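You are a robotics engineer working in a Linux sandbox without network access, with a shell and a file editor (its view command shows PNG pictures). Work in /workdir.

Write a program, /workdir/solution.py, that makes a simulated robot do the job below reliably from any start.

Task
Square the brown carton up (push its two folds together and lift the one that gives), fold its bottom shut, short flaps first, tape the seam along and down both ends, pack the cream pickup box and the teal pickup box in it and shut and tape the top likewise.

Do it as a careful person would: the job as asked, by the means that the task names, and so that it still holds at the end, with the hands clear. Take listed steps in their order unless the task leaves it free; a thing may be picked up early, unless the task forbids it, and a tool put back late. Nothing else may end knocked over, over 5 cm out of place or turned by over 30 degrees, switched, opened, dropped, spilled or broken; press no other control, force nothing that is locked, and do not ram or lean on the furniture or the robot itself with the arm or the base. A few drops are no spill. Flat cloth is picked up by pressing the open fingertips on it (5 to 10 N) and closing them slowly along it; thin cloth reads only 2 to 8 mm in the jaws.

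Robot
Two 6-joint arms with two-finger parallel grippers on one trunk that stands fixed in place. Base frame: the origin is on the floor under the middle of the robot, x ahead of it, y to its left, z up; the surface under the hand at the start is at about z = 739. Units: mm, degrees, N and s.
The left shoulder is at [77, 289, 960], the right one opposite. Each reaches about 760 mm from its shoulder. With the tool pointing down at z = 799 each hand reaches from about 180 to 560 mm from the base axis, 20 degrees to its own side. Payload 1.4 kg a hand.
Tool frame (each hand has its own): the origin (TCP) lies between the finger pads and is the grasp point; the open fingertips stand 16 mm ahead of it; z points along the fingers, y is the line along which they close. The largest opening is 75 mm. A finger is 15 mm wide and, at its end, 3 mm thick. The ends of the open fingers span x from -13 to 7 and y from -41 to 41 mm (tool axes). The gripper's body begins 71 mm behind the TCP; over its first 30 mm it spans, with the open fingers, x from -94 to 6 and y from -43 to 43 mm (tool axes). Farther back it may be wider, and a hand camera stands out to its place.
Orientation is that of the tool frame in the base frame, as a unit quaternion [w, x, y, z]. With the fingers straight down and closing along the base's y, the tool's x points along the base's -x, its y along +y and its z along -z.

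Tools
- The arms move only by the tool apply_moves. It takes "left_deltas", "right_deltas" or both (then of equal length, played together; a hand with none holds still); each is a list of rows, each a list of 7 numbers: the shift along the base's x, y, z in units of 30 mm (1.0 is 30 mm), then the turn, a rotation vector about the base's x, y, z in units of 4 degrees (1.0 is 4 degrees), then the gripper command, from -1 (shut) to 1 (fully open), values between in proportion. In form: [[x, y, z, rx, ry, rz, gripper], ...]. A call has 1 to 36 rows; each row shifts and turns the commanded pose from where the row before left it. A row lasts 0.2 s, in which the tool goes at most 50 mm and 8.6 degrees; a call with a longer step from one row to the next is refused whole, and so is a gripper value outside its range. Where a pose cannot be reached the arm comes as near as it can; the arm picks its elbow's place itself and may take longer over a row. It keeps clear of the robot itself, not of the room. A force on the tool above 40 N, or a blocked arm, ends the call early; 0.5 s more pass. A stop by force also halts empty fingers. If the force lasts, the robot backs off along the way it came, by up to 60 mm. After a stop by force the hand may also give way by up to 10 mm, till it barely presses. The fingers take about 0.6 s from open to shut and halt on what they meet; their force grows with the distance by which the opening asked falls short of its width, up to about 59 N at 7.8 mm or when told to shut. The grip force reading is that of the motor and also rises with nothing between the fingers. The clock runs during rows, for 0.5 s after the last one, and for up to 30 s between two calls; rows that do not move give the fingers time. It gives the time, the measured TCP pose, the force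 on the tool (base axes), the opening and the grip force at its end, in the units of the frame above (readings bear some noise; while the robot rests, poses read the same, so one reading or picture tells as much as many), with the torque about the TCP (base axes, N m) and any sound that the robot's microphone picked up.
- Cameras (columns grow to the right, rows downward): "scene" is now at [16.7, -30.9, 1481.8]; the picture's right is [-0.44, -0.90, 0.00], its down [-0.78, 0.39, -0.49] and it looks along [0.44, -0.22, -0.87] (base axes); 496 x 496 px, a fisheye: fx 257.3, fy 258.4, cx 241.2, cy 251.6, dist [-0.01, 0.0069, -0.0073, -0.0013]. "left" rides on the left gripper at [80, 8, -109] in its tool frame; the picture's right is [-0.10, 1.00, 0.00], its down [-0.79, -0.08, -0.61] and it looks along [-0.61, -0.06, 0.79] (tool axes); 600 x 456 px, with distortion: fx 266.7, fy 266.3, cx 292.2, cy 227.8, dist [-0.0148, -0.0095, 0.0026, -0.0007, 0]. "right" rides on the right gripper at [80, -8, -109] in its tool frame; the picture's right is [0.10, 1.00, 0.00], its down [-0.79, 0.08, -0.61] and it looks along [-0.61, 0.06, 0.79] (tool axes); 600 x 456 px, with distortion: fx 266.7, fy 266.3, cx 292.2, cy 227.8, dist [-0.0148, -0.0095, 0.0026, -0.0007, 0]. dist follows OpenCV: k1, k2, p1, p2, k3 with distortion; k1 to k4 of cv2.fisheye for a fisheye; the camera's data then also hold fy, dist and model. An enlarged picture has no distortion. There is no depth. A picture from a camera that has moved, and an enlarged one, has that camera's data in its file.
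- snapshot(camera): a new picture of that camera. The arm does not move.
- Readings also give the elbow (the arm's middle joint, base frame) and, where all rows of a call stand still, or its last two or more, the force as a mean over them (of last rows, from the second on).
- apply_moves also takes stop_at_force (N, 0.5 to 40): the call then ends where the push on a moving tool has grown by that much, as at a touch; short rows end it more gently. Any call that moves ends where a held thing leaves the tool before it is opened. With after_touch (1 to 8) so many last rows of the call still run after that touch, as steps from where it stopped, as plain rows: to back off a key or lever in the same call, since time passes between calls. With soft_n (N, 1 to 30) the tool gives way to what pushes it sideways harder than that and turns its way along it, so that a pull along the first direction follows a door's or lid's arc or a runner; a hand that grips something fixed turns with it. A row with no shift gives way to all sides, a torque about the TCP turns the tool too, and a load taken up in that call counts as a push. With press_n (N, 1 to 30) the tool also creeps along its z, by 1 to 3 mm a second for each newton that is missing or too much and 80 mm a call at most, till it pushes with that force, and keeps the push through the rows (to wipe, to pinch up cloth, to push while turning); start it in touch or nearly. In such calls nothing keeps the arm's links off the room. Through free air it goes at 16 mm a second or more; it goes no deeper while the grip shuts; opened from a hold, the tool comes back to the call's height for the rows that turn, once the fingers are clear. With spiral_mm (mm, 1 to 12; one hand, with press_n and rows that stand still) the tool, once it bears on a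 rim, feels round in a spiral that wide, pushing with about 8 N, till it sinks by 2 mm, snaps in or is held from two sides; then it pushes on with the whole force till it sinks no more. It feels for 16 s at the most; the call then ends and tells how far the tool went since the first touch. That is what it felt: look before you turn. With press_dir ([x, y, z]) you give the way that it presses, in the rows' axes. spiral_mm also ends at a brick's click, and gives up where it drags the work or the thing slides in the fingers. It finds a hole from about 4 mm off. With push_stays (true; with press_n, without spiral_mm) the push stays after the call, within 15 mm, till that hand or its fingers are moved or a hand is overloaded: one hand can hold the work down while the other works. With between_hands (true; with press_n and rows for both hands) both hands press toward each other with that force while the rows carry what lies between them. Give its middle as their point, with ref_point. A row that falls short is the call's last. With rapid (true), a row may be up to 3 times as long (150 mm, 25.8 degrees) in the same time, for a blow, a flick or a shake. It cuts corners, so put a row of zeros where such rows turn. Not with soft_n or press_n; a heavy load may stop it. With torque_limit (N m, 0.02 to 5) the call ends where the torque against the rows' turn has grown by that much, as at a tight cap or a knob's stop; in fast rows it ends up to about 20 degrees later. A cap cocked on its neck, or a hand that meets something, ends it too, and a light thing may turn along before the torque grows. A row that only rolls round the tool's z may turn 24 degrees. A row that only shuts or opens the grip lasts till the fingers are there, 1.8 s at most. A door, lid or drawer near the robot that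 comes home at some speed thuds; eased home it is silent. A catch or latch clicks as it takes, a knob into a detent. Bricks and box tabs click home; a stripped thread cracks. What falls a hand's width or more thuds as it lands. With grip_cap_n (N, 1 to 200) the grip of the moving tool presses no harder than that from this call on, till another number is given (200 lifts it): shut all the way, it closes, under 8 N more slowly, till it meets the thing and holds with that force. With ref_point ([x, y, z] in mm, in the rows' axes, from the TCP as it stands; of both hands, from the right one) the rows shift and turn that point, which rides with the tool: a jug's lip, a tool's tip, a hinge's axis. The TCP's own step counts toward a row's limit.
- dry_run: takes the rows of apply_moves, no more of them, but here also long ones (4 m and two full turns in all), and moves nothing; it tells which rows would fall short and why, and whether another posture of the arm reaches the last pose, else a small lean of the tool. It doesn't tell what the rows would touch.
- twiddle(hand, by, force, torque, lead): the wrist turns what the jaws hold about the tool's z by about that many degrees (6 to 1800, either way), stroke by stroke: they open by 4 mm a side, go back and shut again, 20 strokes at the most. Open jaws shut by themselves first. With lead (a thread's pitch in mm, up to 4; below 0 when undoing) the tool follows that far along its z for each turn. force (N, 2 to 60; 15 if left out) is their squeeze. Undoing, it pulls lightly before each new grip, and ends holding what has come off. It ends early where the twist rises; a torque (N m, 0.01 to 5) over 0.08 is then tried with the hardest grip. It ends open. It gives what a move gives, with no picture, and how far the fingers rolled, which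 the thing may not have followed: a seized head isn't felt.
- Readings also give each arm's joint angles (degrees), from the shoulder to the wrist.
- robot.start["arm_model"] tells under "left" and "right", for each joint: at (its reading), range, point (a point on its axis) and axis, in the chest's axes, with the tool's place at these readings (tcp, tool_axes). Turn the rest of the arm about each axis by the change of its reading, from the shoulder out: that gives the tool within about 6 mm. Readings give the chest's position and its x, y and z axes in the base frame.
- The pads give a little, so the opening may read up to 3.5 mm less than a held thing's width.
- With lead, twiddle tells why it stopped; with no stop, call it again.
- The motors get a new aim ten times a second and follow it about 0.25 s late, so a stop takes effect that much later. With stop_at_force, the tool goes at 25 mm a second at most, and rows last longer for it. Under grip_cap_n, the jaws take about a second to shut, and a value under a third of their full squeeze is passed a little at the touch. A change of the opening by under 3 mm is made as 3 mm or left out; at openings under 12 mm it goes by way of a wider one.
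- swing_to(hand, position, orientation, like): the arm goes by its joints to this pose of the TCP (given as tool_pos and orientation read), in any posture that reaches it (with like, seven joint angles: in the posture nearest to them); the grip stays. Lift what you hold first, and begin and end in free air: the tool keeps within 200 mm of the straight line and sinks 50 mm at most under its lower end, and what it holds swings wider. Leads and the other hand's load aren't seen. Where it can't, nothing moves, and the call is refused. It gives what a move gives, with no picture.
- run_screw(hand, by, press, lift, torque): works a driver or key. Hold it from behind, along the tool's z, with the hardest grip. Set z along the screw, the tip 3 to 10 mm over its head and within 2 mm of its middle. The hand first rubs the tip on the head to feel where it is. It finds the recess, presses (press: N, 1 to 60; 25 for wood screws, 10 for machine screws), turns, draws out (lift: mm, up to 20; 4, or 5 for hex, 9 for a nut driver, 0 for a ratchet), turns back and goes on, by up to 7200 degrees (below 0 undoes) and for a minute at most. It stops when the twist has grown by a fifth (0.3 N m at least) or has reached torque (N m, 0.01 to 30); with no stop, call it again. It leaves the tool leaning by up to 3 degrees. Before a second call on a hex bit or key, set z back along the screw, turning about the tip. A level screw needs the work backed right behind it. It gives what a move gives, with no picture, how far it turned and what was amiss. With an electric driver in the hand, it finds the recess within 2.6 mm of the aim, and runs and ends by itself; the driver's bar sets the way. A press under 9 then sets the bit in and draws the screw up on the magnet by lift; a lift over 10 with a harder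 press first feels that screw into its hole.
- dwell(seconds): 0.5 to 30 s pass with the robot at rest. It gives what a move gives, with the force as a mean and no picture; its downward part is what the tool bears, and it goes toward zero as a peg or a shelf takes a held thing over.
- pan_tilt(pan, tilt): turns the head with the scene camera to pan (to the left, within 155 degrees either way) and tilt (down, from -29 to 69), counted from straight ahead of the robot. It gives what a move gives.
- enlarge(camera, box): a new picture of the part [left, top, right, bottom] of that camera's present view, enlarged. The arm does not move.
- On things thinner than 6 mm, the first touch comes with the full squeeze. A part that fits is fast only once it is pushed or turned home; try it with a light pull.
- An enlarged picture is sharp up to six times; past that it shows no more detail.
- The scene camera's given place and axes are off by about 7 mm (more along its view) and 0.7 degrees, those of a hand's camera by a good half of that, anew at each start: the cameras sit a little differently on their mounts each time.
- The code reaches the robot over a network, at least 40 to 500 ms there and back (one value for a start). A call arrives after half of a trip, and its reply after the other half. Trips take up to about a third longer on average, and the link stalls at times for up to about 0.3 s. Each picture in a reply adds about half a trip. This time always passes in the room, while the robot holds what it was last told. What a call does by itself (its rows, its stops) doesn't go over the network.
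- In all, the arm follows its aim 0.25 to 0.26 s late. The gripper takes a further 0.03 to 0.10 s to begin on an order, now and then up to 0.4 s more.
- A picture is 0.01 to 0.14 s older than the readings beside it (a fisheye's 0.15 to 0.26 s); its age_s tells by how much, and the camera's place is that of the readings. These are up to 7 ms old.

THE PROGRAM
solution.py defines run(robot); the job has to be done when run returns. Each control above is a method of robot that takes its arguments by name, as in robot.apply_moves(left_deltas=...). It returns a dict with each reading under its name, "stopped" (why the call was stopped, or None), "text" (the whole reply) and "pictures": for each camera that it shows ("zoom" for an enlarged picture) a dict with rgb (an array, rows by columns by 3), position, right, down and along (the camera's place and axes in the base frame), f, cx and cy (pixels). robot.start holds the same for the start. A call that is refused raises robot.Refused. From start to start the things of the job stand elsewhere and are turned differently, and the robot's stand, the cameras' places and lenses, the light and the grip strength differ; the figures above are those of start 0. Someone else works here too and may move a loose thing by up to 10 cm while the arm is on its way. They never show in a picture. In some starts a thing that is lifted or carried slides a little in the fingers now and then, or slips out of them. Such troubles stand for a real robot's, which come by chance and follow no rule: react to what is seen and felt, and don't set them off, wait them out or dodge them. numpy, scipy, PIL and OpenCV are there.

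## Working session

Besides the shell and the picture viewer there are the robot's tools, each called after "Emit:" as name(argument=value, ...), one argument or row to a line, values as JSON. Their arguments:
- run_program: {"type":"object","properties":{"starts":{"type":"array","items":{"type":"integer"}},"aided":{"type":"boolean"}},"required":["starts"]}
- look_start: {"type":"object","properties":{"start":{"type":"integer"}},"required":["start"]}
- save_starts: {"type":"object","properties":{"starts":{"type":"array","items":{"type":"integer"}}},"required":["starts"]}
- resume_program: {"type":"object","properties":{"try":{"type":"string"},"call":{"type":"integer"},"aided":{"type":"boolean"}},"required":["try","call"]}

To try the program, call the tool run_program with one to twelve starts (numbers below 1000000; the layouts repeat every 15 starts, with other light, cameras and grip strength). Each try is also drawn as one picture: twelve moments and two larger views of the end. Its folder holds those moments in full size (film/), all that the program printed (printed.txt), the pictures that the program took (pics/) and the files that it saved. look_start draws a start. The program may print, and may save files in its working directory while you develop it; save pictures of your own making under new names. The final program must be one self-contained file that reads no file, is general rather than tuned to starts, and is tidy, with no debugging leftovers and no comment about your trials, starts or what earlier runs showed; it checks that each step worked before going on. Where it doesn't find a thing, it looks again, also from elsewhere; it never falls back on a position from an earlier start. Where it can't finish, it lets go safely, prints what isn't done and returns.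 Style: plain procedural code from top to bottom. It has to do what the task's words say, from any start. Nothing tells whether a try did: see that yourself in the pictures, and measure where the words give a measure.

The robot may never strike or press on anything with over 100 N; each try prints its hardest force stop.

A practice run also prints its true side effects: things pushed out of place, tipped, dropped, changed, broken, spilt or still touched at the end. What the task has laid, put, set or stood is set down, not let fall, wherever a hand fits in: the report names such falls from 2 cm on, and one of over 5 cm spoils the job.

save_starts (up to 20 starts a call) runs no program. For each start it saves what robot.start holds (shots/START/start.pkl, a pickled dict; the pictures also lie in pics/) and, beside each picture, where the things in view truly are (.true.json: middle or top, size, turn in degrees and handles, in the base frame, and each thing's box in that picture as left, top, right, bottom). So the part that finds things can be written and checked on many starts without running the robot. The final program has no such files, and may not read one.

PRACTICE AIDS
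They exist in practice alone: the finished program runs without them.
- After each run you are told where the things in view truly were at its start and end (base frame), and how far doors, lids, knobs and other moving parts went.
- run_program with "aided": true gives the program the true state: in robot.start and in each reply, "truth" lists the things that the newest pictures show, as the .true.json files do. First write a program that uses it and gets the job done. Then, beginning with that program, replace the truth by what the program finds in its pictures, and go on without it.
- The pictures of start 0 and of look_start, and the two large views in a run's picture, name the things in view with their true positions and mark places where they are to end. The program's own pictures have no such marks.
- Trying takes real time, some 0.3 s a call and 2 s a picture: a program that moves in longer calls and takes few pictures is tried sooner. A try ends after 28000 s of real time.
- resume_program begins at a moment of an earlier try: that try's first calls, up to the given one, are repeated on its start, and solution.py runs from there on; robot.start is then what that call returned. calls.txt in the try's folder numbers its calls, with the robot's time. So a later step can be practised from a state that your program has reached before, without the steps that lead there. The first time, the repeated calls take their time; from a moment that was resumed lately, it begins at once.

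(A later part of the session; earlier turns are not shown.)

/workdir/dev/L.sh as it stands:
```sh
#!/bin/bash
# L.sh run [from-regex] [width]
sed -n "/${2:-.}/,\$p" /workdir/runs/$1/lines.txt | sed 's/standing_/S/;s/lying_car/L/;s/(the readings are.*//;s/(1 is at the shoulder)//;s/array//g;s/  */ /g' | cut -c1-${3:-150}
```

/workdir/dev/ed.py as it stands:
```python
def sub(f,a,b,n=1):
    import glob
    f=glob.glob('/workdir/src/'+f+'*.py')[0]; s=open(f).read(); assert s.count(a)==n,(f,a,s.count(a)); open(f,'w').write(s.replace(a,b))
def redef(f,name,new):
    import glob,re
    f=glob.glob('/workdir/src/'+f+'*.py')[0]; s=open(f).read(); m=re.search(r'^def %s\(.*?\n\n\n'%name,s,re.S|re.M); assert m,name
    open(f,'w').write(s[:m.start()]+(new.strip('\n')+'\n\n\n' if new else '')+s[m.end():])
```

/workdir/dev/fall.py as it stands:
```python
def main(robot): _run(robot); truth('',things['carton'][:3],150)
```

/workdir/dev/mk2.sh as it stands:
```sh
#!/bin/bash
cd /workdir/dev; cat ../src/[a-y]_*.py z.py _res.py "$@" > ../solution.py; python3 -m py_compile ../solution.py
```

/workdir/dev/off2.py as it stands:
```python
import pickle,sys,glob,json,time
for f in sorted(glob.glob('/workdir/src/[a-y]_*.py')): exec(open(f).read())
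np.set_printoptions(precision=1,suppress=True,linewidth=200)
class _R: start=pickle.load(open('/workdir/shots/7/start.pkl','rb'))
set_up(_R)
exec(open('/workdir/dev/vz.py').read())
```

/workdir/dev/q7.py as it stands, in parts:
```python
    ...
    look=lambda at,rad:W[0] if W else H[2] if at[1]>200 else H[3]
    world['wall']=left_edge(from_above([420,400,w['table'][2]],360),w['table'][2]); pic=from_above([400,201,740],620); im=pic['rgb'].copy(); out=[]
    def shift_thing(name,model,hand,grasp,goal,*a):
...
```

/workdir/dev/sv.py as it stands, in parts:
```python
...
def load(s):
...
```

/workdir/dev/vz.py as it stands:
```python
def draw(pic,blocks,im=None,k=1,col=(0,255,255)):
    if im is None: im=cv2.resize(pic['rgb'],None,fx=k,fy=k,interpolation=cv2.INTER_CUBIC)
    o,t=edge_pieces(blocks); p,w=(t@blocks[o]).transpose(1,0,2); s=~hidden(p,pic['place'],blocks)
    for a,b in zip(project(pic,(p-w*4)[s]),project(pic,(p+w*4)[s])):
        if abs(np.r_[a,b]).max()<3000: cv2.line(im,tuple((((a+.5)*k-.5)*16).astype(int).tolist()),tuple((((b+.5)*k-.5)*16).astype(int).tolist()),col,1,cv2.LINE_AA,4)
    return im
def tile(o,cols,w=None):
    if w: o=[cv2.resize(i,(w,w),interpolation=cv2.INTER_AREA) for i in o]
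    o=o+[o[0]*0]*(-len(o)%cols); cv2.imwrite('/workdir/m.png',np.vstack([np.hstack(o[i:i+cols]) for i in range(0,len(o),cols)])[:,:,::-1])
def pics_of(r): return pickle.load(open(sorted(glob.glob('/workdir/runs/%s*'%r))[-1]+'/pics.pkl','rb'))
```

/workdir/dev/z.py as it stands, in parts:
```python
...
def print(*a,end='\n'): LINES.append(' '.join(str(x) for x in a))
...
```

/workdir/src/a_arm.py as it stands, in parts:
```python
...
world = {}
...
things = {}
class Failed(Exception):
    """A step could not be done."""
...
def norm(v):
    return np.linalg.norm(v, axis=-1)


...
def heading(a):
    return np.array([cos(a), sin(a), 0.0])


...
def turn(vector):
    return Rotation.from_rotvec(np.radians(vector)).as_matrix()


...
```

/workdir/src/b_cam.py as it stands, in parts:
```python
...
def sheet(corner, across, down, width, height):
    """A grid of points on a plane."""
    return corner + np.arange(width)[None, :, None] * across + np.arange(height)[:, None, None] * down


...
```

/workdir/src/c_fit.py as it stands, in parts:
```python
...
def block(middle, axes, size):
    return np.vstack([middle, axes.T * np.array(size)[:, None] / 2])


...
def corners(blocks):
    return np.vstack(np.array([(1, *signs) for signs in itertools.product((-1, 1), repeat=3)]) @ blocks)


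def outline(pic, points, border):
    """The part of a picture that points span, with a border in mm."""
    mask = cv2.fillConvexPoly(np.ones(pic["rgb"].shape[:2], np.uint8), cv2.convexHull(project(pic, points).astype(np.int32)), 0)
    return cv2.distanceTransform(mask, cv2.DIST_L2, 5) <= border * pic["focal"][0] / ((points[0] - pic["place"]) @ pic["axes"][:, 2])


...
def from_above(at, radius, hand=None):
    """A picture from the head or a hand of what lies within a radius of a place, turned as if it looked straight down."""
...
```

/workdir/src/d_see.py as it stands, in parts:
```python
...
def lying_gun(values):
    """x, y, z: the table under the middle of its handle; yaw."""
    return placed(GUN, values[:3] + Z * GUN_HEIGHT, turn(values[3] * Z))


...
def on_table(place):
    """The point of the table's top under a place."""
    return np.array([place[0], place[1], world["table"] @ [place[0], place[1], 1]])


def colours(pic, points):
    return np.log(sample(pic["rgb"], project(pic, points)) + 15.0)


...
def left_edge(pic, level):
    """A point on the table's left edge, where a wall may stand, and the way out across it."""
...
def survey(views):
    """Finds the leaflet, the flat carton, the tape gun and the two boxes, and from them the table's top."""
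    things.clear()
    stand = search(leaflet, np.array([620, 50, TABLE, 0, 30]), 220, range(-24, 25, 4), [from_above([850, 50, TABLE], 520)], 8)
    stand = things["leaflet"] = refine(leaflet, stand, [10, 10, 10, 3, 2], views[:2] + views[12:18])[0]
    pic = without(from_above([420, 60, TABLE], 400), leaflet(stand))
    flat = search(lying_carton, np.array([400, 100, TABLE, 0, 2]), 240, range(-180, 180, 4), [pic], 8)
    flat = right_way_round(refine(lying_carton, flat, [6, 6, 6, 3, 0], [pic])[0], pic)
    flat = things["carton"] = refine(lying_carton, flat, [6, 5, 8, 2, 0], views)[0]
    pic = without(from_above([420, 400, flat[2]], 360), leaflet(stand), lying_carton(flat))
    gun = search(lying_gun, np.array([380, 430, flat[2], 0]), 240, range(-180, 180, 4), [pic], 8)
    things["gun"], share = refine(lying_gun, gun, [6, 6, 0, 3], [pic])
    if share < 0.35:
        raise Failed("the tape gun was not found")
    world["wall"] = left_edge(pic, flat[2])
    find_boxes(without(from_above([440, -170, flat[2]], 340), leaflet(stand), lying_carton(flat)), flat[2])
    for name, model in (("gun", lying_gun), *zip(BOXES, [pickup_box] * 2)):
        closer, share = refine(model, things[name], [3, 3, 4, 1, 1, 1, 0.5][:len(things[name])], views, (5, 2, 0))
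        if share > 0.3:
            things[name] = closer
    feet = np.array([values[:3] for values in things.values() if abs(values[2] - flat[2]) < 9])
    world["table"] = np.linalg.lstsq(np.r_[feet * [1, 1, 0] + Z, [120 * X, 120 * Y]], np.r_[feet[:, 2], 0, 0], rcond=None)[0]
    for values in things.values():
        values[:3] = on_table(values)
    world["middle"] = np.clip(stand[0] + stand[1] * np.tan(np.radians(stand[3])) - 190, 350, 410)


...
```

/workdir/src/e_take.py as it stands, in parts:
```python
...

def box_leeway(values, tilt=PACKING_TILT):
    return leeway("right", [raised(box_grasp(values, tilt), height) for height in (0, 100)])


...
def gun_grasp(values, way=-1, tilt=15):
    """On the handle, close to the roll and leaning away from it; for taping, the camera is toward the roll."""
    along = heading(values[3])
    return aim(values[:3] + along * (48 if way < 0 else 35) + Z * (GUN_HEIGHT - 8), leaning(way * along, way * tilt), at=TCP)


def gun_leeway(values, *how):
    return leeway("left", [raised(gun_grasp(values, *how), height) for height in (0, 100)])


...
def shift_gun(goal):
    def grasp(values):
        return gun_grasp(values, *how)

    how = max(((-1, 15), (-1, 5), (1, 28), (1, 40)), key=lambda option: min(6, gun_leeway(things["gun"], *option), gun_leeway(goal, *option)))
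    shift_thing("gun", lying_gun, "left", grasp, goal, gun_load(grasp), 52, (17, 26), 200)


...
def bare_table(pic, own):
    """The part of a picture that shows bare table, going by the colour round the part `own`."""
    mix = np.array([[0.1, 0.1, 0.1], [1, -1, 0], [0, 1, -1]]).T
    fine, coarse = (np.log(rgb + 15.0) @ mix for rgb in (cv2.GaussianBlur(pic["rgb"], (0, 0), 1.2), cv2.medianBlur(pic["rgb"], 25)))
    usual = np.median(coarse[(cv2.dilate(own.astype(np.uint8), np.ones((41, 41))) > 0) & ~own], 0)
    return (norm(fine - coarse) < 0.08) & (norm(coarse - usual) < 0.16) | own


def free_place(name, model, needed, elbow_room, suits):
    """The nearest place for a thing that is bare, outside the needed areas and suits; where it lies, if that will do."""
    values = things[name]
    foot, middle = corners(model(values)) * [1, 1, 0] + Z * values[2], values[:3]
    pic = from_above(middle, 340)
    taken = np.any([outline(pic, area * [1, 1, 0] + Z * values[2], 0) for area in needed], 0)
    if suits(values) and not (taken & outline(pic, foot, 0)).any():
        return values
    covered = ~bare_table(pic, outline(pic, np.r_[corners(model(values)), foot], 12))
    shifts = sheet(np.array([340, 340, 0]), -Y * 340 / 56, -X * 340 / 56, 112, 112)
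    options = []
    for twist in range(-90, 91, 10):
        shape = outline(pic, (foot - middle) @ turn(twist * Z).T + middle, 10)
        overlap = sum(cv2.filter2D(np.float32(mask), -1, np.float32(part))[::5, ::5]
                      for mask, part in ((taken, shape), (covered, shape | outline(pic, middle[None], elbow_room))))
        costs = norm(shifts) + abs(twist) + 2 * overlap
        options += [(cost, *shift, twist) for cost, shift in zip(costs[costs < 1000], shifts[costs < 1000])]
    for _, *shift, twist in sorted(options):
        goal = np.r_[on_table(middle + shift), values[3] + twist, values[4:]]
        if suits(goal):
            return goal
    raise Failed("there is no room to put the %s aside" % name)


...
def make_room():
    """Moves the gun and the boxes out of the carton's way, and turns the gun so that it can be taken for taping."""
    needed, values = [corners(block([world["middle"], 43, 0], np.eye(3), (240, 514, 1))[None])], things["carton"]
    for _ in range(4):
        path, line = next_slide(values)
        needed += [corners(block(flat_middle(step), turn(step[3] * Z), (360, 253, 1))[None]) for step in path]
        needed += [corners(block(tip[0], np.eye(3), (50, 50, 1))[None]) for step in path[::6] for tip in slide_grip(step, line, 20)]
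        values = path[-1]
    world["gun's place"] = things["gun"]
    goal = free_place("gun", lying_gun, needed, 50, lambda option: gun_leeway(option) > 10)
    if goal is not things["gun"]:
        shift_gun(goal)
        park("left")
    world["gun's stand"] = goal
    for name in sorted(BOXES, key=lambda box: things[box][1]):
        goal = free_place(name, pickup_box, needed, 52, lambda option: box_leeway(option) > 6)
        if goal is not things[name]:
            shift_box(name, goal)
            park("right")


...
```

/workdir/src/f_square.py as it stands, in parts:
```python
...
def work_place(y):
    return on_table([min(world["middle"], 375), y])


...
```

```bash
cd /workdir/dev; cat ed.py; python3 - <<'E'
from ed import *
redef('d','left_edge','''def left_edge(pic, gun):
    """A point on the table's edge to the left of the gun, where a wall may stand, and the way out across it."""
    lines, first = [], np.array([430, max(480, corners(lying_gun(gun))[:, 1].max()), gun[2]])
    for slant in range(-14, 15):
        along, out = heading(slant), heading(slant + 90)
        shades = colours(pic, sheet(first - along * 150, out * 2, along * 5, 125, 60))
        steps = np.percentile(norm(shades[:, 4:] - shades[:, :-4]), 40, axis=0)
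        lines += [(min(step, 0.4) + step / 50 - i / 1000, first + out * (2 * i + 4), out) for i, step in enumerate(steps) if step > 0.2]
    return max(lines, key=lambda line: line[0], default=(0, Y * 730, Y))[1:]
''')
sub('d','left_edge(pic, flat[2])','left_edge(pic, things["gun"])')
redef('e','free_place','''def free_place(name, model, needed, elbow_room, ease):
    """A near place for a thing that is bare, outside the needed areas and reached with ease; where it lies, if that will do."""
    values = things[name]
    foot, middle = corners(model(values)) * [1, 1, 0] + Z * values[2], values[:3]
    pic = from_above(middle, 340)
    taken = np.any([outline(pic, area * [1, 1, 0] + Z * values[2], 0) for area in needed], 0)
    if ease(values) > 6 and not (taken & outline(pic, foot, 0)).any():
        return values
    covered = ~bare_table(pic, outline(pic, np.r_[corners(model(values)), foot], 12))
    shifts = sheet(np.array([340, 340, 0]), -Y * 340 / 56, -X * 340 / 56, 112, 112)
    options = []
    for twist in range(-100, 101, 5):
        shape = outline(pic, (foot - middle) @ turn(twist * Z).T + middle, 10)
        overlap = sum(weight * cv2.filter2D(np.float32(mask), -1, np.float32(part))[::5, ::5]
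                      for weight, mask, part in ((0.3, taken, shape), (2, covered, shape | outline(pic, middle[None], elbow_room))))
        costs = norm(shifts) + abs(twist) + overlap
        options += [(cost, *shift, twist) for cost, shift in zip(costs[costs < 1500], shifts[costs < 1500])]
    least, best = np.inf, None
    for cost, *shift, twist in sorted(options):
        if cost > least:
            break
        goal = np.r_[on_table(middle + shift), values[3] + twist, values[4:]]
        cost += np.interp(ease(goal), [2, 6, 12], [500, 120, 0], left=np.inf)
        if cost < least:
            least, best = cost, goal
    if best is None:
        raise Failed("there is no room to put the %s aside" % name)
    return best
''')
sub('e','lambda option: gun_leeway(option) > 10','gun_leeway')
sub('e','lambda option: box_leeway(option) > 6','box_leeway')
sub('e','''    needed, values = [corners(block([world["middle"], 43, 0], np.eye(3), (240, 514, 1))[None])], things["carton"]
''','''    needed = [corners(block(middle, np.eye(3), size)[None])
              for middle, size in (([world["middle"], 43, 0], (200, 514, 1)), (work_place(18) - X * 15, (270, 464, 1)))]
    values = things["carton"]
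''')
E
sed -i "s/left_edge(from_above(\[420,400,w\['table'\]\[2\]\],360),w\['table'\]\[2\])/left_edge(from_above([420,400,w['table'][2]],360),things['gun'])/" q7.py; time python3 q7.py 071_start{0,1,2,3}
```

```text
def sub(f,a,b,n=1):
    import glob
    f=glob.glob('/workdir/src/'+f+'*.py')[0]; s=open(f).read(); assert s.count(a)==n,(f,a,s.count(a)); open(f,'w').write(s.replace(a,b))
def redef(f,name,new):
    import glob,re
    f=glob.glob('/workdir/src/'+f+'*.py')[0]; s=open(f).read(); m=re.search(r'^def %s\(.*?\n\n\n'%name,s,re.S|re.M); assert m,name
    open(f,'w').write(s[:m.start()]+(new.strip('\n')+'\n\n\n' if new else '')+s[m.end():])
071_start0 568.0 -1 gun [320 389  -3] [277 449 -28] [32, 16] crea [ 262 -186    6] [ 299 -289    1] [23, 26]
071_start1 548.0 -5 gun [338 395 -38] [496 395 -58] [38, 21] crea [ 240 -255  -69] [ 246 -280  -69] [21, 24]
071_start2 676.0 4 gun [355 499   7] [355 499 -37] [48, 39] crea [ 411 -251   -9] [ 411 -293   -9] [31, 32] teal [ 464 -114    0] [ 549 -248    4] [42, 35]
071_start3 584.0 6 gun [253 444 -16] [259 444 -26] [0, 6] crea [ 492 -202  -42] [ 558 -262  -42] [37, 28]
real	0m35.116s
user	0m34.913s
sys	0m0.220s
```

View /workdir/m.png

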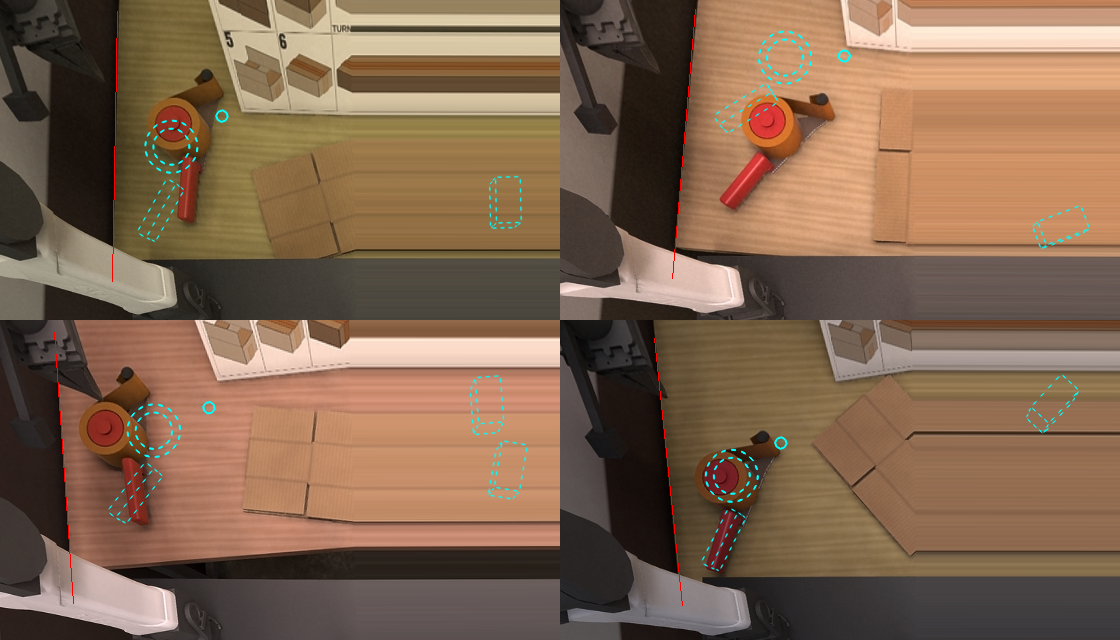

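```bash
cd /workdir/dev; python3 - <<'E'
from ed import *
sub('e','(48 if way < 0 else 35)','(48 if way < 0 else min(35, 7 + tilt))')
sub('e','((-1, 15), (-1, 5), (1, 28), (1, 40))','((-1, 15), (-1, 5), (1, 28), (1, 40), (1, 15))')
E
python3 q7.py 071_start3; echo "" > _res.py; ./mk2.sh fall.py
```

```text
071_start3 584.0 6 gun [253 444 -16] [259 444 -26] [1, 7] crea [ 492 -202  -42] [ 558 -262  -42] [37, 28]
```

Emit:
run_program(
  starts=[0,1,2,3],
  aided=true,
)

```text
start 0: the program ran to its end; ended at 388 s after 180 calls; force stops 0; side effects: none; picture: runs/073_start0/film.png
truly, at the start (base frame, mm): cream pickup box middle [268.0, -190.0, 757.0], turned 6.0 degrees; brown carton inside top [262.0, 121.0, 812.0], turned -74.0 degrees; teal pickup box middle [415.0, -280.0, 757.0], turned 2.0 degrees; brown carton left wall middle [292.0, 161.0, 747.0], turned to 2.0 degrees (shut 90.0, open 0.0); brown carton left top flap middle [367.0, 182.0, 747.0], turned to 0.0 degrees (shut 90.0, open 0.0); brown carton front top flap middle [379.0, 154.0, 740.0], turned to 0.0 degrees (shut 90.0, open 0.0); brown carton left bottom flap middle [218.0, 140.0, 747.0], turned to 0.0 degrees (shut 90.0, open 0.0); brown carton front bottom flap middle [222.0, 110.0, 740.0], turned to 0.0 degrees (shut 90.0, open 0.0); brown carton back wall middle [338.0, -3.0, 749.0], turned to 178.0 degrees (shut 90.0, open 0.0); brown carton back top flap middle [417.0, 19.0, 749.0], turned to 0.0 degrees (shut 90.0, open 0.0); brown carton right wall middle [346.0, -32.0, 743.0], turned to 2.0 degrees (shut 90.0, open 0.0); brown carton right bottom flap middle [272.0, -53.0, 743.0], turned to -0.0 degrees (shut 90.0, open 0.0); brown carton back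 bottom flap middle [260.0, -25.0, 749.0], turned to 0.0 degrees (shut 90.0, open 0.0); brown carton right top flap middle [421.0, -11.0, 743.0], turned to -0.0 degrees (shut 90.0, open 0.0); carton leaflet middle [603.0, 64.0, 871.0], turned -92.0 degrees; green jack plug middle [474.0, -506.0, 781.0], turned -91.0 degrees
truly, at the end (base frame, mm): brown carton middle [305.0, -2.0, 855.0], turned -89.0 degrees; cream pickup box middle [306.0, -291.0, 757.0], turned 1.0 degrees; brown carton inside top [377.0, -1.0, 895.0], turned -89.0 degrees; teal pickup box middle [415.0, -280.0, 757.0], turned 2.0 degrees; red tape gun middle [402.0, 401.0, 768.0], turned -34.0 degrees; green jack plug middle [474.0, -506.0, 781.0], turned -91.0 degrees; brown carton right wall middle [378.0, -106.0, 855.0], turned to 87.1 degrees (shut 90.0, open 0.0); brown carton left wall middle [375.0, 98.0, 855.0], turned to 87.1 degrees (shut 90.0, open 0.0); brown carton right bottom flap middle [379.0, -73.0, 884.0], turned to 111.2 degrees (shut 90.0, open 0.0); brown carton left bottom flap middle [374.0, 64.0, 884.0], turned to 111.2 degrees (shut 90.0, open 0.0); yellow jack plug middle [473.0, -566.0, 781.0], turned -91.0 degrees; brown carton right top flap middle [378.0, -106.0, 778.0], turned to -0.0 degrees (shut 90.0, open 0.0); brown carton left top flap middle [375.0, 98.0, 778.0], turned to 0.0 degrees (shut 90.0, open 0.0); red jack plug middle [472.0, -626.0, 781.0], turned -91.0 degrees; brown carton front bottom flap middle [305.0, -2.0, 937.0], turned to -0.4 degrees (shut 90.0, open 0.0); brown carton back bottom flap middle [449.0, -6.0, 937.0], turned to -0.4 degrees (shut 90.0, open 0.0)
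truly, parts that move: brown carton left wall turns from 90 (shut) to 0 (open) degrees: 2 at the start, 2 to 135 on the way, 87.1 at the end; brown carton left top flap turns from 90 (shut) to 0 (open) degrees: 0 at the start, 0 to 0 on the way, 0 at the end; brown carton front top flap turns from 90 (shut) to 0 (open) degrees: 0 at the start, -0.9 to 1.3 on the way, -0.8 at the end; brown carton left bottom flap turns from 90 (shut) to 0 (open) degrees: 0 at the start, 0 to 168.7 on the way, 111.2 at the end; brown carton front bottom flap turns from 90 (shut) to 0 (open) degrees: 0 at the start, -0.4 to 0.3 on the way, -0.4 at the end; brown carton back wall turns from 90 (shut) to 0 (open) degrees: 178 at the start, 45 to 178 on the way, 92.9 at the end; brown carton back top flap turns from 90 (shut) to 0 (open) degrees: 0 at the start, 0 to 1.5 on the way, 1.3 at the end; brown carton right wall turns from 90 (shut) to 0 (open) degrees: 2 at the start, 2 to 135 on the way, 87.1 at the end
['Stopped, because the short flaps would not stay folded. Not done: shutting and taping its bottom; packing the boxes; shutting and taping its top; putting the tape gun back.']

start 1: the program ran to its end; ended at 933 s after 424 calls; force stops 0; side effects: none; picture: runs/073_start1/film.png
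truly, at the start (base frame, mm): cream pickup box middle [241.0, -256.0, 761.0], turned 110.0 degrees; brown carton inside top [454.0, 36.0, 818.0], turned 178.0 degrees; teal pickup box middle [480.0, -298.0, 761.0], turned 63.0 degrees; red tape gun middle [420.0, 349.0, 773.0], turned -39.0 degrees; green jack plug middle [442.0, -525.0, 786.0], turned -95.0 degrees; yellow jack plug middle [437.0, -585.0, 786.0], turned -95.0 degrees; brown carton back bottom flap middle [316.0, 83.0, 755.0], turned to 0.0 degrees (shut 90.0, open 0.0); brown carton right bottom flap middle [285.0, 81.0, 749.0], turned to -0.0 degrees (shut 90.0, open 0.0); brown carton front bottom flap middle [455.0, 77.0, 746.0], turned to 0.0 degrees (shut 90.0, open 0.0); brown carton left bottom flap middle [485.0, 72.0, 753.0], turned to 0.0 degrees (shut 90.0, open 0.0)
truly, at the end (base frame, mm): brown carton middle [417.0, 0.0, 792.0], turned -146.0 degrees; red tape gun middle [423.0, 349.0, 773.0], turned -39.0 degrees; green jack plug middle [442.0, -525.0, 786.0], turned -95.0 degrees; brown carton back top flap middle [359.0, 92.0, 837.0], turned to 90.4 degrees (shut 90.0, open 0.0); yellow jack plug middle [437.0, -585.0, 786.0], turned -95.0 degrees; brown carton left top flap middle [432.0, 98.0, 833.0], turned to 90.8 degrees (shut 90.0, open 0.0); brown carton back wall middle [339.0, 121.0, 792.0], turned to 88.9 degrees (shut 90.0, open 0.0); brown carton left wall middle [462.0, 117.0, 792.0], turned to 91.1 degrees (shut 90.0, open 0.0); red jack plug middle [432.0, -645.0, 786.0], turned -95.0 degrees; brown carton front top flap middle [397.0, 30.0, 837.0], turned to 90.4 degrees (shut 90.0, open 0.0); brown carton back bottom flap middle [359.0, 92.0, 746.0],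 turned to 90.0 degrees (shut 90.0, open 0.0); brown carton right top flap middle [323.0, 23.0, 831.0], turned to 94.3 degrees (shut 90.0, open 0.0); brown carton right wall middle [293.0, 4.0, 792.0], turned to 91.1 degrees (shut 90.0, open 0.0); brown carton right bottom flap middle [323.0, 23.0, 750.0], turned to 89.7 degrees (shut 90.0, open 0.0)
truly, parts that move: brown carton back bottom flap turns from 90 (shut) to 0 (open) degrees: 0 at the start, -1.2 to 90.6 on the way, 90 at the end; brown carton right bottom flap turns from 90 (shut) to 0 (open) degrees: -0 at the start, -0.1 to 168.8 on the way, 89.7 at the end; brown carton front bottom flap turns from 90 (shut) to 0 (open) degrees: 0 at the start, -0.7 to 90.6 on the way, 90 at the end; brown carton left bottom flap turns from 90 (shut) to 0 (open) degrees: 0 at the start, 0 to 169.2 on the way, 89.7 at the end; brown carton back top flap turns from 90 (shut) to 0 (open) degrees: 0 at the start, 0 to 90.4 on the way, 90.4 at the end; brown carton front top flap turns from 90 (shut) to 0 (open) degrees: 0 at the start, -3 to 90.5 on the way, 90.4 at the end; brown carton left top flap turns from 90 (shut) to 0 (open) degrees: 0 at the start, -3.7 to 130.5 on the way, 90.8 at the end; brown carton right top flap turns from 90 (shut) to 0 (open) degrees: -0 at the start, -7.1 to 170 on the way, 94.3 at the end
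['The carton is packed, and its bottom and top are shut and taped.']

start 2: the program ran to its end; ended at 401 s after 209 calls; force stops 0; side effects: none; picture: runs/073_start2/film.png
truly, at the start (base frame, mm): brown carton middle [443.0, 168.0, 743.0], turned -96.0 degrees; cream pickup box middle [421.0, -252.0, 760.0], turned -9.0 degrees; brown carton inside top [404.0, 172.0, 815.0], turned -96.0 degrees; teal pickup box middle [476.0, -116.0, 760.0], turned 0.0 degrees; red jack plug middle [631.0, -499.0, 784.0], turned -85.0 degrees; yellow jack plug middle [626.0, -439.0, 784.0], turned -85.0 degrees; red tape gun middle [449.0, 524.0, 771.0], turned 9.0 degrees; green jack plug middle [621.0, -380.0, 784.0], turned -85.0 degrees; brown carton left bottom flap middle [369.0, 206.0, 750.0], turned to 0.0 degrees (shut 90.0, open 0.0); brown carton front bottom flap middle [362.0, 176.0, 743.0], turned to 0.0 degrees (shut 90.0, open 0.0); brown carton left wall middle [446.0, 198.0, 750.0], turned to 2.0 degrees (shut 90.0, open 0.0)
truly, at the end (base frame, mm): brown carton middle [360.0, 128.0, 858.0], turned -148.0 degrees; cream pickup box middle [410.0, -294.0, 760.0], turned -9.0 degrees; brown carton inside top [397.0, 67.0, 898.0], turned -148.0 degrees; teal pickup box middle [542.0, -254.0, 760.0], turned 0.0 degrees; red tape gun middle [441.0, 458.0, 771.0], turned -40.0 degrees; brown carton front bottom flap middle [375.0, 104.0, 925.0], turned to 53.3 degrees (shut 90.0, open 0.0); brown carton left bottom flap middle [450.0, 101.0, 898.0], turned to 93.4 degrees (shut 90.0, open 0.0); brown carton left wall middle [481.0, 119.0, 858.0], turned to 87.2 degrees (shut 90.0, open 0.0); brown carton front top flap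 middle [360.0, 127.0, 777.0], turned to 0.9 degrees (shut 90.0, open 0.0); green jack plug middle [621.0, -380.0, 784.0], turned -85.0 degrees; brown carton left top flap middle [481.0, 119.0, 781.0], turned to 0.0 degrees (shut 90.0, open 0.0); brown carton back bottom flap middle [415.0, 26.0, 926.0], turned to 51.9 degrees (shut 90.0, open 0.0); yellow jack plug middle [626.0, -439.0, 784.0], turned -85.0 degrees; brown carton right bottom flap middle [339.0, 29.0, 898.0], turned to 92.7 degrees (shut 90.0, open 0.0); red jack plug middle [631.0, -499.0, 784.0], turned -85.0 degrees; brown carton right wall middle [308.0, 12.0, 858.0], turned to 87.2 degrees (shut 90.0, open 0.0)
truly, parts that move: brown carton left bottom flap turns from 90 (shut) to 0 (open) degrees: 0 at the start, 0 to 168.5 on the way, 93.4 at the end; brown carton front bottom flap turns from 90 (shut) to 0 (open) degrees: 0 at the start, 0 to 90.5 on the way, 53.3 at the end; brown carton left wall turns from 90 (shut) to 0 (open) degrees: 2 at the start, 2 to 135 on the way, 87.2 at the end; brown carton left top flap turns from 90 (shut) to 0 (open) degrees: 0 at the start, 0 to 0 on the way, 0 at the end; brown carton front top flap turns from 90 (shut) to 0 (open) degrees: 0 at the start, -2.5 to 1.7 on the way, 0.9 at the end; brown carton back bottom flap turns from 90 (shut) to 0 (open) degrees: 0 at the start, -1.4 to 88.7 on the way, 51.9 at the end; brown carton back wall turns from 90 (shut) to 0 (open) degrees: 178 at the start, 45 to 178 on the way, 92.8 at the end; brown carton right bottom flap turns from 90 (shut) to 0 (open) degrees: -0 at the start, -0 to 167.4 on the way, 92.7 at the end
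['Stopped, because the tape gun slipped out of the fingers. Not done: shutting and taping its bottom; packing the boxes; shutting and taping its top; putting the tape gun back.']

start 3: the program ran to its end; ended at 440 s after 180 calls; force stops 0; side effects: none; picture: runs/073_start3/film.png
truly, at the start (base frame, mm): cream pickup box middle [492.0, -196.0, 754.0], turned 138.0 degrees; brown carton inside top [461.0, 150.0, 811.0], turned -139.0 degrees; teal pickup box middle [496.0, -328.0, 754.0], turned -53.0 degrees; brown carton back bottom flap middle [328.0, 90.0, 748.0], turned to 0.0 degrees (shut 90.0, open 0.0); brown carton back wall middle [381.0, 29.0, 748.0], turned to 178.0 degrees (shut 90.0, open 0.0); brown carton front bottom flap middle [433.0, 182.0, 739.0], turned to 0.0 degrees (shut 90.0, open 0.0); brown carton left bottom flap middle [459.0, 199.0, 745.0], turned to 0.0 degrees (shut 90.0, open 0.0); brown carton back top flap middle [435.0, -33.0, 748.0], turned to 0.0 degrees (shut 90.0, open 0.0); brown carton right top flap middle [409.0, -49.0, 741.0], turned to -0.0 degrees (shut 90.0, open 0.0); brown carton left wall middle [510.0, 140.0, 745.0], turned to 2.0 degrees (shut 90.0, open 0.0); yellow jack plug middle [564.0, -523.0, 779.0], turned -84.0 degrees; green jack plug middle [558.0, -463.0, 779.0], turned -84.0 degrees; red jack plug middle [570.0, -582.0, 779.0], turned -84.0 degrees; brown carton front top flap middle [540.0, 59.0, 739.0], turned to 0.0 degrees (shut 90.0, open 0.0); brown carton left top flap middle [560.0, 82.0, 745.0], turned to 0.0 degrees (shut 90.0, open 0.0); red tape gun middle [347.0, 443.0, 766.0], turned -17.0 degrees
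truly, at the end (base frame, mm): brown carton middle [323.0, 22.0, 854.0], turned -92.0 degrees; cream pickup box middle [558.0, -248.0, 754.0], turned 137.0 degrees; brown carton inside top [395.0, 19.0, 893.0], turned -92.0 degrees; teal pickup box middle [496.0, -328.0, 754.0], turned -53.0 degrees; red tape gun middle [345.0, 423.0, 766.0], turned -23.0 degrees; brown carton left wall middle [399.0, 118.0, 854.0], turned to 87.5 degrees (shut 90.0, open 0.0); brown carton left bottom flap middle [396.0, 83.0, 887.0], turned to 103.1 degrees (shut 90.0, open 0.0); brown carton right wall middle [390.0, -86.0, 854.0], turned to 87.5 degrees (shut 90.0, open 0.0); green jack plug middle [558.0, -463.0, 779.0], turned -84.0 degrees; brown carton right bottom flap middle [393.0, -51.0, 888.0], turned to 102.5 degrees (shut 90.0, open 0.0); brown carton left top flap middle [399.0, 118.0, 776.0], turned to 0.0 degrees (shut 90.0, open 0.0); yellow jack plug middle [564.0, -523.0, 779.0], turned -84.0 degrees; brown carton front bottom flap middle [323.0, 22.0, 935.0], turned to 0.4 degrees (shut 90.0, open 0.0); brown carton right top flap middle [390.0, -85.0, 776.0], turned to -0.0 degrees (shut 90.0, open 0.0); brown carton back bottom flap middle [466.0, 10.0, 935.0], turned to 0.3 degrees (shut 90.0, open 0.0); red jack plug middle [570.0, -582.0, 779.0], turned -84.0 degrees
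truly, parts that move: brown carton back bottom flap turns from 90 (shut) to 0 (open) degrees: 0 at the start, -1.3 to 0.3 on the way, 0.3 at the end; brown carton back wall turns from 90 (shut) to 0 (open) degrees: 178 at the start, 45 to 178 on the way, 92.5 at the end; brown carton front bottom flap turns from 90 (shut) to 0 (open) degrees: 0 at the start, 0 to 0.4 on the way, 0.4 at the end; brown carton left bottom flap turns from 90 (shut) to 0 (open) degrees: 0 at the start, 0 to 169.4 on the way, 103.1 at the end; brown carton back top flap turns from 90 (shut) to 0 (open) degrees: 0 at the start, 0 to 1.5 on the way, 1.4 at the end; brown carton right top flap turns from 90 (shut) to 0 (open) degrees: -0 at the start, -0 to -0 on the way, -0 at the end; brown carton left wall turns from 90 (shut) to 0 (open) degrees: 2 at the start, 2 to 135 on the way, 87.5 at the end; brown carton front top flap turns from 90 (shut) to 0 (open) degrees: 0 at the start, -1 to 1.1 on the way, -0.9 at the end
['Stopped, because the short flaps would not stay folded. Not done: shutting and taping its bottom; packing the boxes; shutting and taping its top; putting the tape gun back.']
```

```bash
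cd /workdir/dev
./L.sh 073_start0 fold_short | head -24; echo; ./L.sh 073_start3 fold_short | head -14; echo; ./L.sh 073_start2 hold_shut
```

```text
> t261 fold_short_flaps 
t268 #30 S 354 2 856 92 87 -1 -0 8 0 -1 -2 -1 3 0.37 lw=87
t287 #31 S 358 2 856 94 87 101 98 3 -1 -2 -2 -2 3 0.40 lbf=102 lw=87 rbf=102
t287 #32 S 358 2 856 94 87 94 84 3 -1 -0 -2 -2 3 0.40 lbf=102 lw=87 rbf=102
t295 #33 S 358 2 856 94 87 94 84 3 -1 -0 -3 -2 3 0.41 lbf=102 lw=87 rbf=102
t315 #34 S 362 2 856 93 87 97 97 4 -1 -0 -3 -2 3 0.36 lbf=109 lw=87 rbf=109
t315 #35 S 362 2 856 93 87 80 110 4 -1 -1 -2 -3 3 0.39 lbf=109 lw=87 rbf=109
t323 #36 S 363 2 856 93 87 80 110 3 -1 -1 -2 -3 3 0.39 lbf=109 lw=87 rbf=109
t345 #37 S 368 2 856 92 87 98 98 3 -1 -1 -2 -3 4 0.39 lbf=111 lw=87 rbf=110
t345 #38 S 366 2 856 92 87 110 77 4 -2 -1 -1 -2 3 0.38 lbf=111 lw=87 rbf=110
t353 #39 S 366 2 856 92 87 110 77 4 -2 -1 -1 -2 3 0.38 lbf=111 lw=87 rbf=110
t377 #40 S 372 2 856 92 87 98 95 1 -1 -1 -1 -3 3 0.39 lbf=111 lw=87 rbf=111
t377 #41 S 372 2 856 91 87 80 111 2 -1 -1 -1 -3 3 0.40 lbf=111 lw=87 rbf=111
Stopped, because the short flaps would not stay folded. Not done: shutting and taping its bottom; packing the boxes; shutting and taping its top; putt
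> t377 give_up 
 T lbf=111 lw=87 rbf=111 C [305 -2 855] yaw -89.0 tilt 90

> t299 fold_short_flaps 
t308 #28 S 379 9 851 89 88 -2 0 7 -3 -2 -1 -1 1 0.39 lw=88
t328 #29 S 380 8 851 92 87 98 101 5 -5 -2 -1 -1 1 0.35 lbf=103 lw=87 rbf=104
t328 #30 S 379 7 851 92 87 87 84 5 -5 -1 -0 -0 0 0.37 lbf=103 lw=87 rbf=104
t337 #31 S 379 8 851 92 87 87 84 5 -5 -1 -0 -0 0 0.37 lbf=103 lw=87 rbf=104
t359 #32 S 383 9 851 88 87 96 95 4 -5 -1 -0 -0 0 0.33 lbf=109 lw=87 rbf=109
t359 #33 S 384 9 851 88 87 84 74 4 -4 -1 -1 -1 1 0.35 lbf=109 lw=87 rbf=109
t368 #34 S 385 9 851 88 87 84 74 4 -4 -1 -1 -2 2 0.35 lbf=109 lw=87 rbf=109
t392 #35 S 390 10 851 88 88 97 98 4 -4 -1 -2 -1 2 0.34 lbf=110 lw=87 rbf=110
t392 #36 S 389 10 851 88 87 99 70 4 -5 -1 -1 -1 2 0.35 lbf=110 lw=87 rbf=110
t401 #37 S 389 9 851 88 87 99 70 4 -5 -1 -1 -1 1 0.34 lbf=110 lw=87 rbf=110
t427 #38 S 395 10 851 88 88 99 98 5 -5 -1 -1 -1 1 0.36 lbf=103 lw=88 rbf=102
t427 #39 S 396 10 851 88 88 98 80 5 -5 -1 -1 -1 1 0.37 lbf=103 lw=88 rbf=102
Stopped, because the short flaps would not stay folded. Not done: shutting and taping its bottom; packing the boxes; shutting and taping its top; putt

> t354 hold_shut 
t366 #38 S 380 59 862 32 90 93 92 88 83 1 0 0 1 0.41 bbf=83 btf=7 fbf=90 lbf=93 lw=90 rbf=93
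t366 #39 S 380 59 862 32 90 93 92 88 82 2 0 -3 2 0.46 bbf=83 btf=7 fbf=90 lbf=93 lw=90 rbf=93
> t366 take_gun 
t374 #40 lying_gun 355 504 746 -38 0.52 
 !! t382 stopped in row 7 (left hand): the held thing left the tool; the commanded pose is now the measured one
> t391 see_gun 
Stopped, because the tape gun slipped out of the fingers. Not done: shutting and taping its bottom; packing the boxes; shutting and taping its top; pu
> t391 give_up 
 !! t398 right hand : row 5 (row 5: joint 4 at its end ; short by 11.0 mm and 2.0 degrees)
 T bbf=52 fbf=53 lbf=93 lw=87 rbf=93 C [360 128 858] yaw -148.0 tilt 90
```

```bash
cd /workdir/dev; cat lg2.py; python3 lg2.py 073_start2 374 392; python3 - <<'E'
import pickle
L=pickle.load(open('/workdir/runs/073_start2/log2.pkl','rb'))
for l in L:
    if 381<l[0]<383: print(l[3]['text'][:900]); print({k:v for k,v in l[3].items() if k in('stopped','heard')}); break
E
./L.sh 073_start1 | grep -v '^t[0-9]* #' | cut -c1-130 | head -90
```

```text
exec(open('/workdir/dev/off2.py').read())
d=sorted(glob.glob('/workdir/runs/%s*'%sys.argv[1]))[-1]; t0,t1=map(float,sys.argv[2:4])
for t,a,w,r,*_ in pickle.load(open(d+'/log2.pkl','rb')):
    if t0<=t<=t1:
        arms.update(a); world['reply']=r
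        print(t,*[x for h in (sys.argv[4:] or HANDS) for x in (h[0],where(h,TIP).round(),'err',(where(h)[0]-a[h]['goal'][0]).round(),'F',pushing(h).round(),gap(h))])
376.2 l [395. 470. 796.] err [ 1. -4. -0.] F [-1.  1.  2.] 52.1 r [367.  99. 916.] err [-3.  4. -2.] F [  1.  -0. -15.] 0.0
377.6 l [395. 473. 753.] err [ 1. -1.  2.] F [ 0.  0. -0.] 52.1 r [367.  99. 916.] err [-3.  4. -2.] F [  1.  -0. -15.] 0.0
380.0 l [396. 473. 753.] err [ 2. -0.  2.] F [-0.  0. -0.] 21.8 r [367.  99. 916.] err [-3.  4. -2.] F [  1.  -0. -15.] 0.0
382.3 l [410. 475. 845.] err [-0. -0. -0.] F [-0.  0. -0.] 0.0 r [363. 109. 933.] err [-6. 12. 15.] F [  2.  -0. -19.] 0.0
388.1 l [ 301.  215. 1115.] err [-17. -13.   5.] F [-17.  -6. -69.] 0.0 r [363. 108. 933.] err [-6. 12. 15.] F [  2.  -0. -19.] 0.0
388.1 l [ 300.  215. 1115.] err [-18. -13.   5.] F [ 60. -24. 102.] 0.0 r [363. 108. 933.] err [-6. 12. 15.] F [  2.  -0. -19.] 0.0
391.0 l [ 238.   -6. 1142.] err [ 7.  6. 24.] F [ 0. -3. -3.] 0.0 r [363. 108. 932.] err [-6. 12. 15.] F [  2.  -1. -19.] 0.0
time: 382.3
left_tool_pos: [418.5, 486.5, 864.4]
left_orientation: [0.034, 0.931, -0.303, 0.201]
left_force: [0.8, 0.6, -0.8]
left_moment: [-0.01, 0.0, -0.01]
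left_finger_gap: 0.0
left_gripper_force: 26.9
left_joint angles: [-42.1, 25.0, 0.0, 108.9, 37.5, 68.0, 103.4]
left_elbow: [158.1, 388.1, 1198.8]
right_tool_pos: [371.7, 98.4, 936.3]
right_orientation: [-0.292, 0.488, 0.797, 0.203]
right_force: [-1.4, 0.8, 4.5]
right_moment: [-0.12, -0.05, 0.0]
right_finger_gap: 0.0
right_gripper_force: 42.1
right_joint angles: [35.8, 42.3, 0.0, 73.1, 54.0, 49.4, 102.7]
right_elbow: [220.1, -184.1, 1155.1]
left joints allow a turn about the tool's z of: [230.0, -10.0]
chest position: [0.0, -0.1, 960.0]
chest axes: [[1.0, 0.0, 0.0001], [0.0, 1.0, 0.0], [-0.0001, 0.0, 1.0]]
head pan, tilt: [0.1, 61.9]
stopped in row 7 (left hand): the held thing left the tool; the commanded pose is now the measured on
{'stopped': 'stopped in row 7 (left hand): the held thing left the tool; the commanded pose is now the measured one'}
[634 -23 736 -5] [453 0 737 177] [339 396 737 -38] [ 482 -297 737 63] [ 240 -255 737 -69] [ -2.6 0.2 738.6] 410.0 (([436.1, 549.7,
> t46 make_room 
> t46 shift_thing gun
> t110 shift_thing cream box
> t134 slide_carton 
 !! t150 stopped in row 3 (left hand): the arm was blocked (hand on something outside); the commanded pose is now the measured one
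> t179 part_layers 
> t213 overbend 
> t253 raise_near_end 
> t280 fold_short_flaps 
> t306 carry_by_end_walls 
> t336 bend_long_flaps 
> t370 hold_shut 
> t383 take_gun 
> t408 see_gun 
gun [-4.6 0.3 0.3 -2.5]
 !! t418 heard: rip, rip
 !! t420 heard: rip
 !! t430 heard: rip, rip, rip, rip
> t430 see_gun 
gun [-2.7 -0.7 1.5 -0.5]
 !! t444 heard: rip, rip, rip
 !! t450 heard: snap
> t456 put_gun_down 
> t461 see_gun 
gun [ 2.5 2.6 -2.4 -0.6]
> t471 seam_taped 
tape [4 4 4 4 5 5 5 6 6 6 6 6 6 6 6 6]
tape [1 2 2]
> t488 turn_over 
> t488 carry_by_end_walls 
> t505 carry_by_end_walls 
> t528 carry_by_end_walls 
> t552 pack cream box
packed [408. 22.7 744.6 92. 97.5 52.9 33.9] [408.7 21.2 743.7 91.8 97.5 52.9 33.9] 0.5809036658141518
> t602 pack teal box
packed [336.9 20.3 744.7 92.3 96.5 52. 33. ] [341.6 22.2 744.8 93.5 96.5 52. 33. ] 0.5910364145658263
> t636 fold_short_flaps 
> t659 carry_by_end_walls 
> t681 trap_short_flap 
> t693 bend_long_flaps 
> t736 bend_long_flaps 
> t771 carry_by_end_walls 
> t792 hold_shut 
> t802 take_gun 
> t827 see_gun 
gun [-1.9 0.3 0.6 -1.5]
 !! t837 heard: rip, rip, rip
 !! t850 heard: rip, rip, rip, rip
> t850 see_gun 
gun [-0.6 -1.6 2. -0.1]
 !! t864 heard: rip, rip, rip, rip, snap, rip
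 !! t869 heard: snap
> t875 put_gun_down 
> t881 see_gun 
gun [ 3.5 2.7 -2.1 1.1]
> t891 seam_taped 
tape [3 3 3 4 4 4 5 5 5 5 6 6 6 6 6 6]
tape [1 1 1]
> t909 put_gun_back 
> t909 shift_thing gun
The carton is packed, and its bottom and top are shut and taped.
 T bbf=90 btf=90 ftf=90 lbf=90 ltf=91 lw=91 rtf=94 C [417 0 792] yaw -146.0 tilt 90
```

```bash
cd /workdir/dev; ./L.sh 073_start1 | sed -n '3,22p' | cut -c1-110; python3 lg2.py 073_start1 139 162 | cut -c1-170
```

```text
> t46 shift_thing gun
t91 #8 lying_gun 340 396 740 -39 0.53 
t106 #9 lying_gun 501 393 737 -60 0.51 
> t110 shift_thing cream box
t115 #12 pickup_bo 245 -257 739 -70 98 53 34 0.68 
t130 #13 pickup_bo 244 -281 738 -70 98 53 34 0.62 
> t134 slide_carton 
t134 #14 L 453 1 737 178 2 0.33 
t139 #15 L 453 2 737 177 2 0.35 
 !! t150 stopped in row 3 (left hand): the arm was blocked (hand on something outside); the commanded pose is 
t152 #16 L 449 44 737 222 2 0.33 
t157 #17 L 450 45 737 222 -0 0.32 
t174 #18 L 415 52 738 269 2 0.38 
t179 #20 L 417 51 738 269 4 0.37 
> t179 part_layers 
t187 #21 L 417 51 738 269 4 0.36 
t213 #23 L 418 50 738 268 24 0.36 lw=21
> t213 overbend 
t222 #24 L 417 50 738 268 25 0.36 lw=21
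t253 #26 L 421 43 738 268 93 0.40 lw=90
141.9 l [392. 149. 747.] err [ 3.  1. -1.] F [ 0. -0. -0.] 0.0 r [ 375. -141.  746.] err [-2. -0. -2.] F [ 0. -0.  1.] 0.0
142.9 l [391. 149. 743.] err [ 2.  0. -1.] F [ 0. -0. -0.] 0.0 r [ 375. -141.  743.] err [-2. -1. -1.] F [ 0. -0.  1.] 0.0
144.0 l [392. 149. 742.] err [3. 1. 1.] F [ 0. -0. -1.] 0.0 r [ 374. -142.  739.] err [-3. -1. -1.] F [ 0. -0.  1.] 0.0
145.1 l [391. 149. 742.] err [2. 1. 4.] F [ 0.  0. -3.] 0.0 r [ 374. -142.  740.] err [-3. -1.  2.] F [ 1. -0. -1.] 0.0
146.2 l [391. 149. 738.] err [2. 1. 4.] F [ 0.  0. -3.] 0.0 r [ 374. -142.  740.] err [-3. -1.  5.] F [ 1. -0. -2.] 0.0
148.5 l [387. 133. 739.] err [-1.  3.  0.] F [ 0. -7.  1.] 0.0 r [ 379. -125.  741.] err [ 1. -3.  2.] F [ 1.  7. -0.] 0.0
149.6 l [387. 134. 740.] err [-0. -0. -0.] F [-0.  0.  0.] 0.0 r [ 380. -126.  741.] err [ 0. -0.  0.] F [-0.  0.  0.] 0.0
152.5 l [296.  84. 813.] err [ 3. -6.  0.] F [-1.  0.  0.] 0.0 r [ 502. -103.  809.] err [ 1.  5. -5.] F [-0. -1.  2.] 0.0
152.5 l [296.  84. 813.] err [ 3. -6.  0.] F [-1.  0.  0.] 0.0 r [ 502. -103.  809.] err [ 1.  5. -5.] F [-0. -1.  2.] 0.0
156.6 l [543. 129. 813.] err [ 3. -3. -1.] F [-0.  1.  1.] 0.0 r [ 252. -130.  814.] err [-3.  9.  1.] F [ 0. -2.  1.] 0.0
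156.6 l [543. 129. 813.] err [ 3. -4. -1.] F [-0. -0.  0.] 0.0 r [ 252. -132.  814.] err [-2.  7.  1.] F [0. 0. 0.] 0.0
159.6 l [539. 133. 747.] err [-1.  1. -1.] F [-0.  0.  1.] 0.0 r [ 251. -137.  745.] err [-3.  2. -3.] F [ 0. -0.  1.] 0.0
160.7 l [539. 133. 743.] err [-1.  0. -1.] F [0. 0. 1.] 0.0 r [ 250. -138.  741.] err [-4.  2. -3.] F [ 0. -0.  2.] 0.0
161.8 l [539. 133. 740.] err [-1.  0. -1.] F [-0.  0.  1.] 0.0 r [ 250. -139.  740.] err [-4.  1. -1.] F [ 0. -0.  0.] 0.0
```

```bash
cd /workdir; python3 -c "
from PIL import Image
im=Image.open('runs/073_start1/film.png'); print(im.size)"; ls runs/073_start1/film | tail -4; cd dev; python3 - <<'E'
exec(open('/workdir/dev/off2.py').read())
P=pics_of('073_start1')
idx=[i for i,p in enumerate(P) if p['by']=='seam_taped']
print(idx,[(P[i+1]['by']) for i in idx])
o=[]
for i in idx: o+=[P[i]['rgb'],P[i+1]['rgb'][:,72:528]]
tile(o,4,330)
E
```

```text
(1280, 1000)
08_534s.png
09_665s.png
10_869s.png
11_933s.png
[50, 94] ['left', 'left']
```

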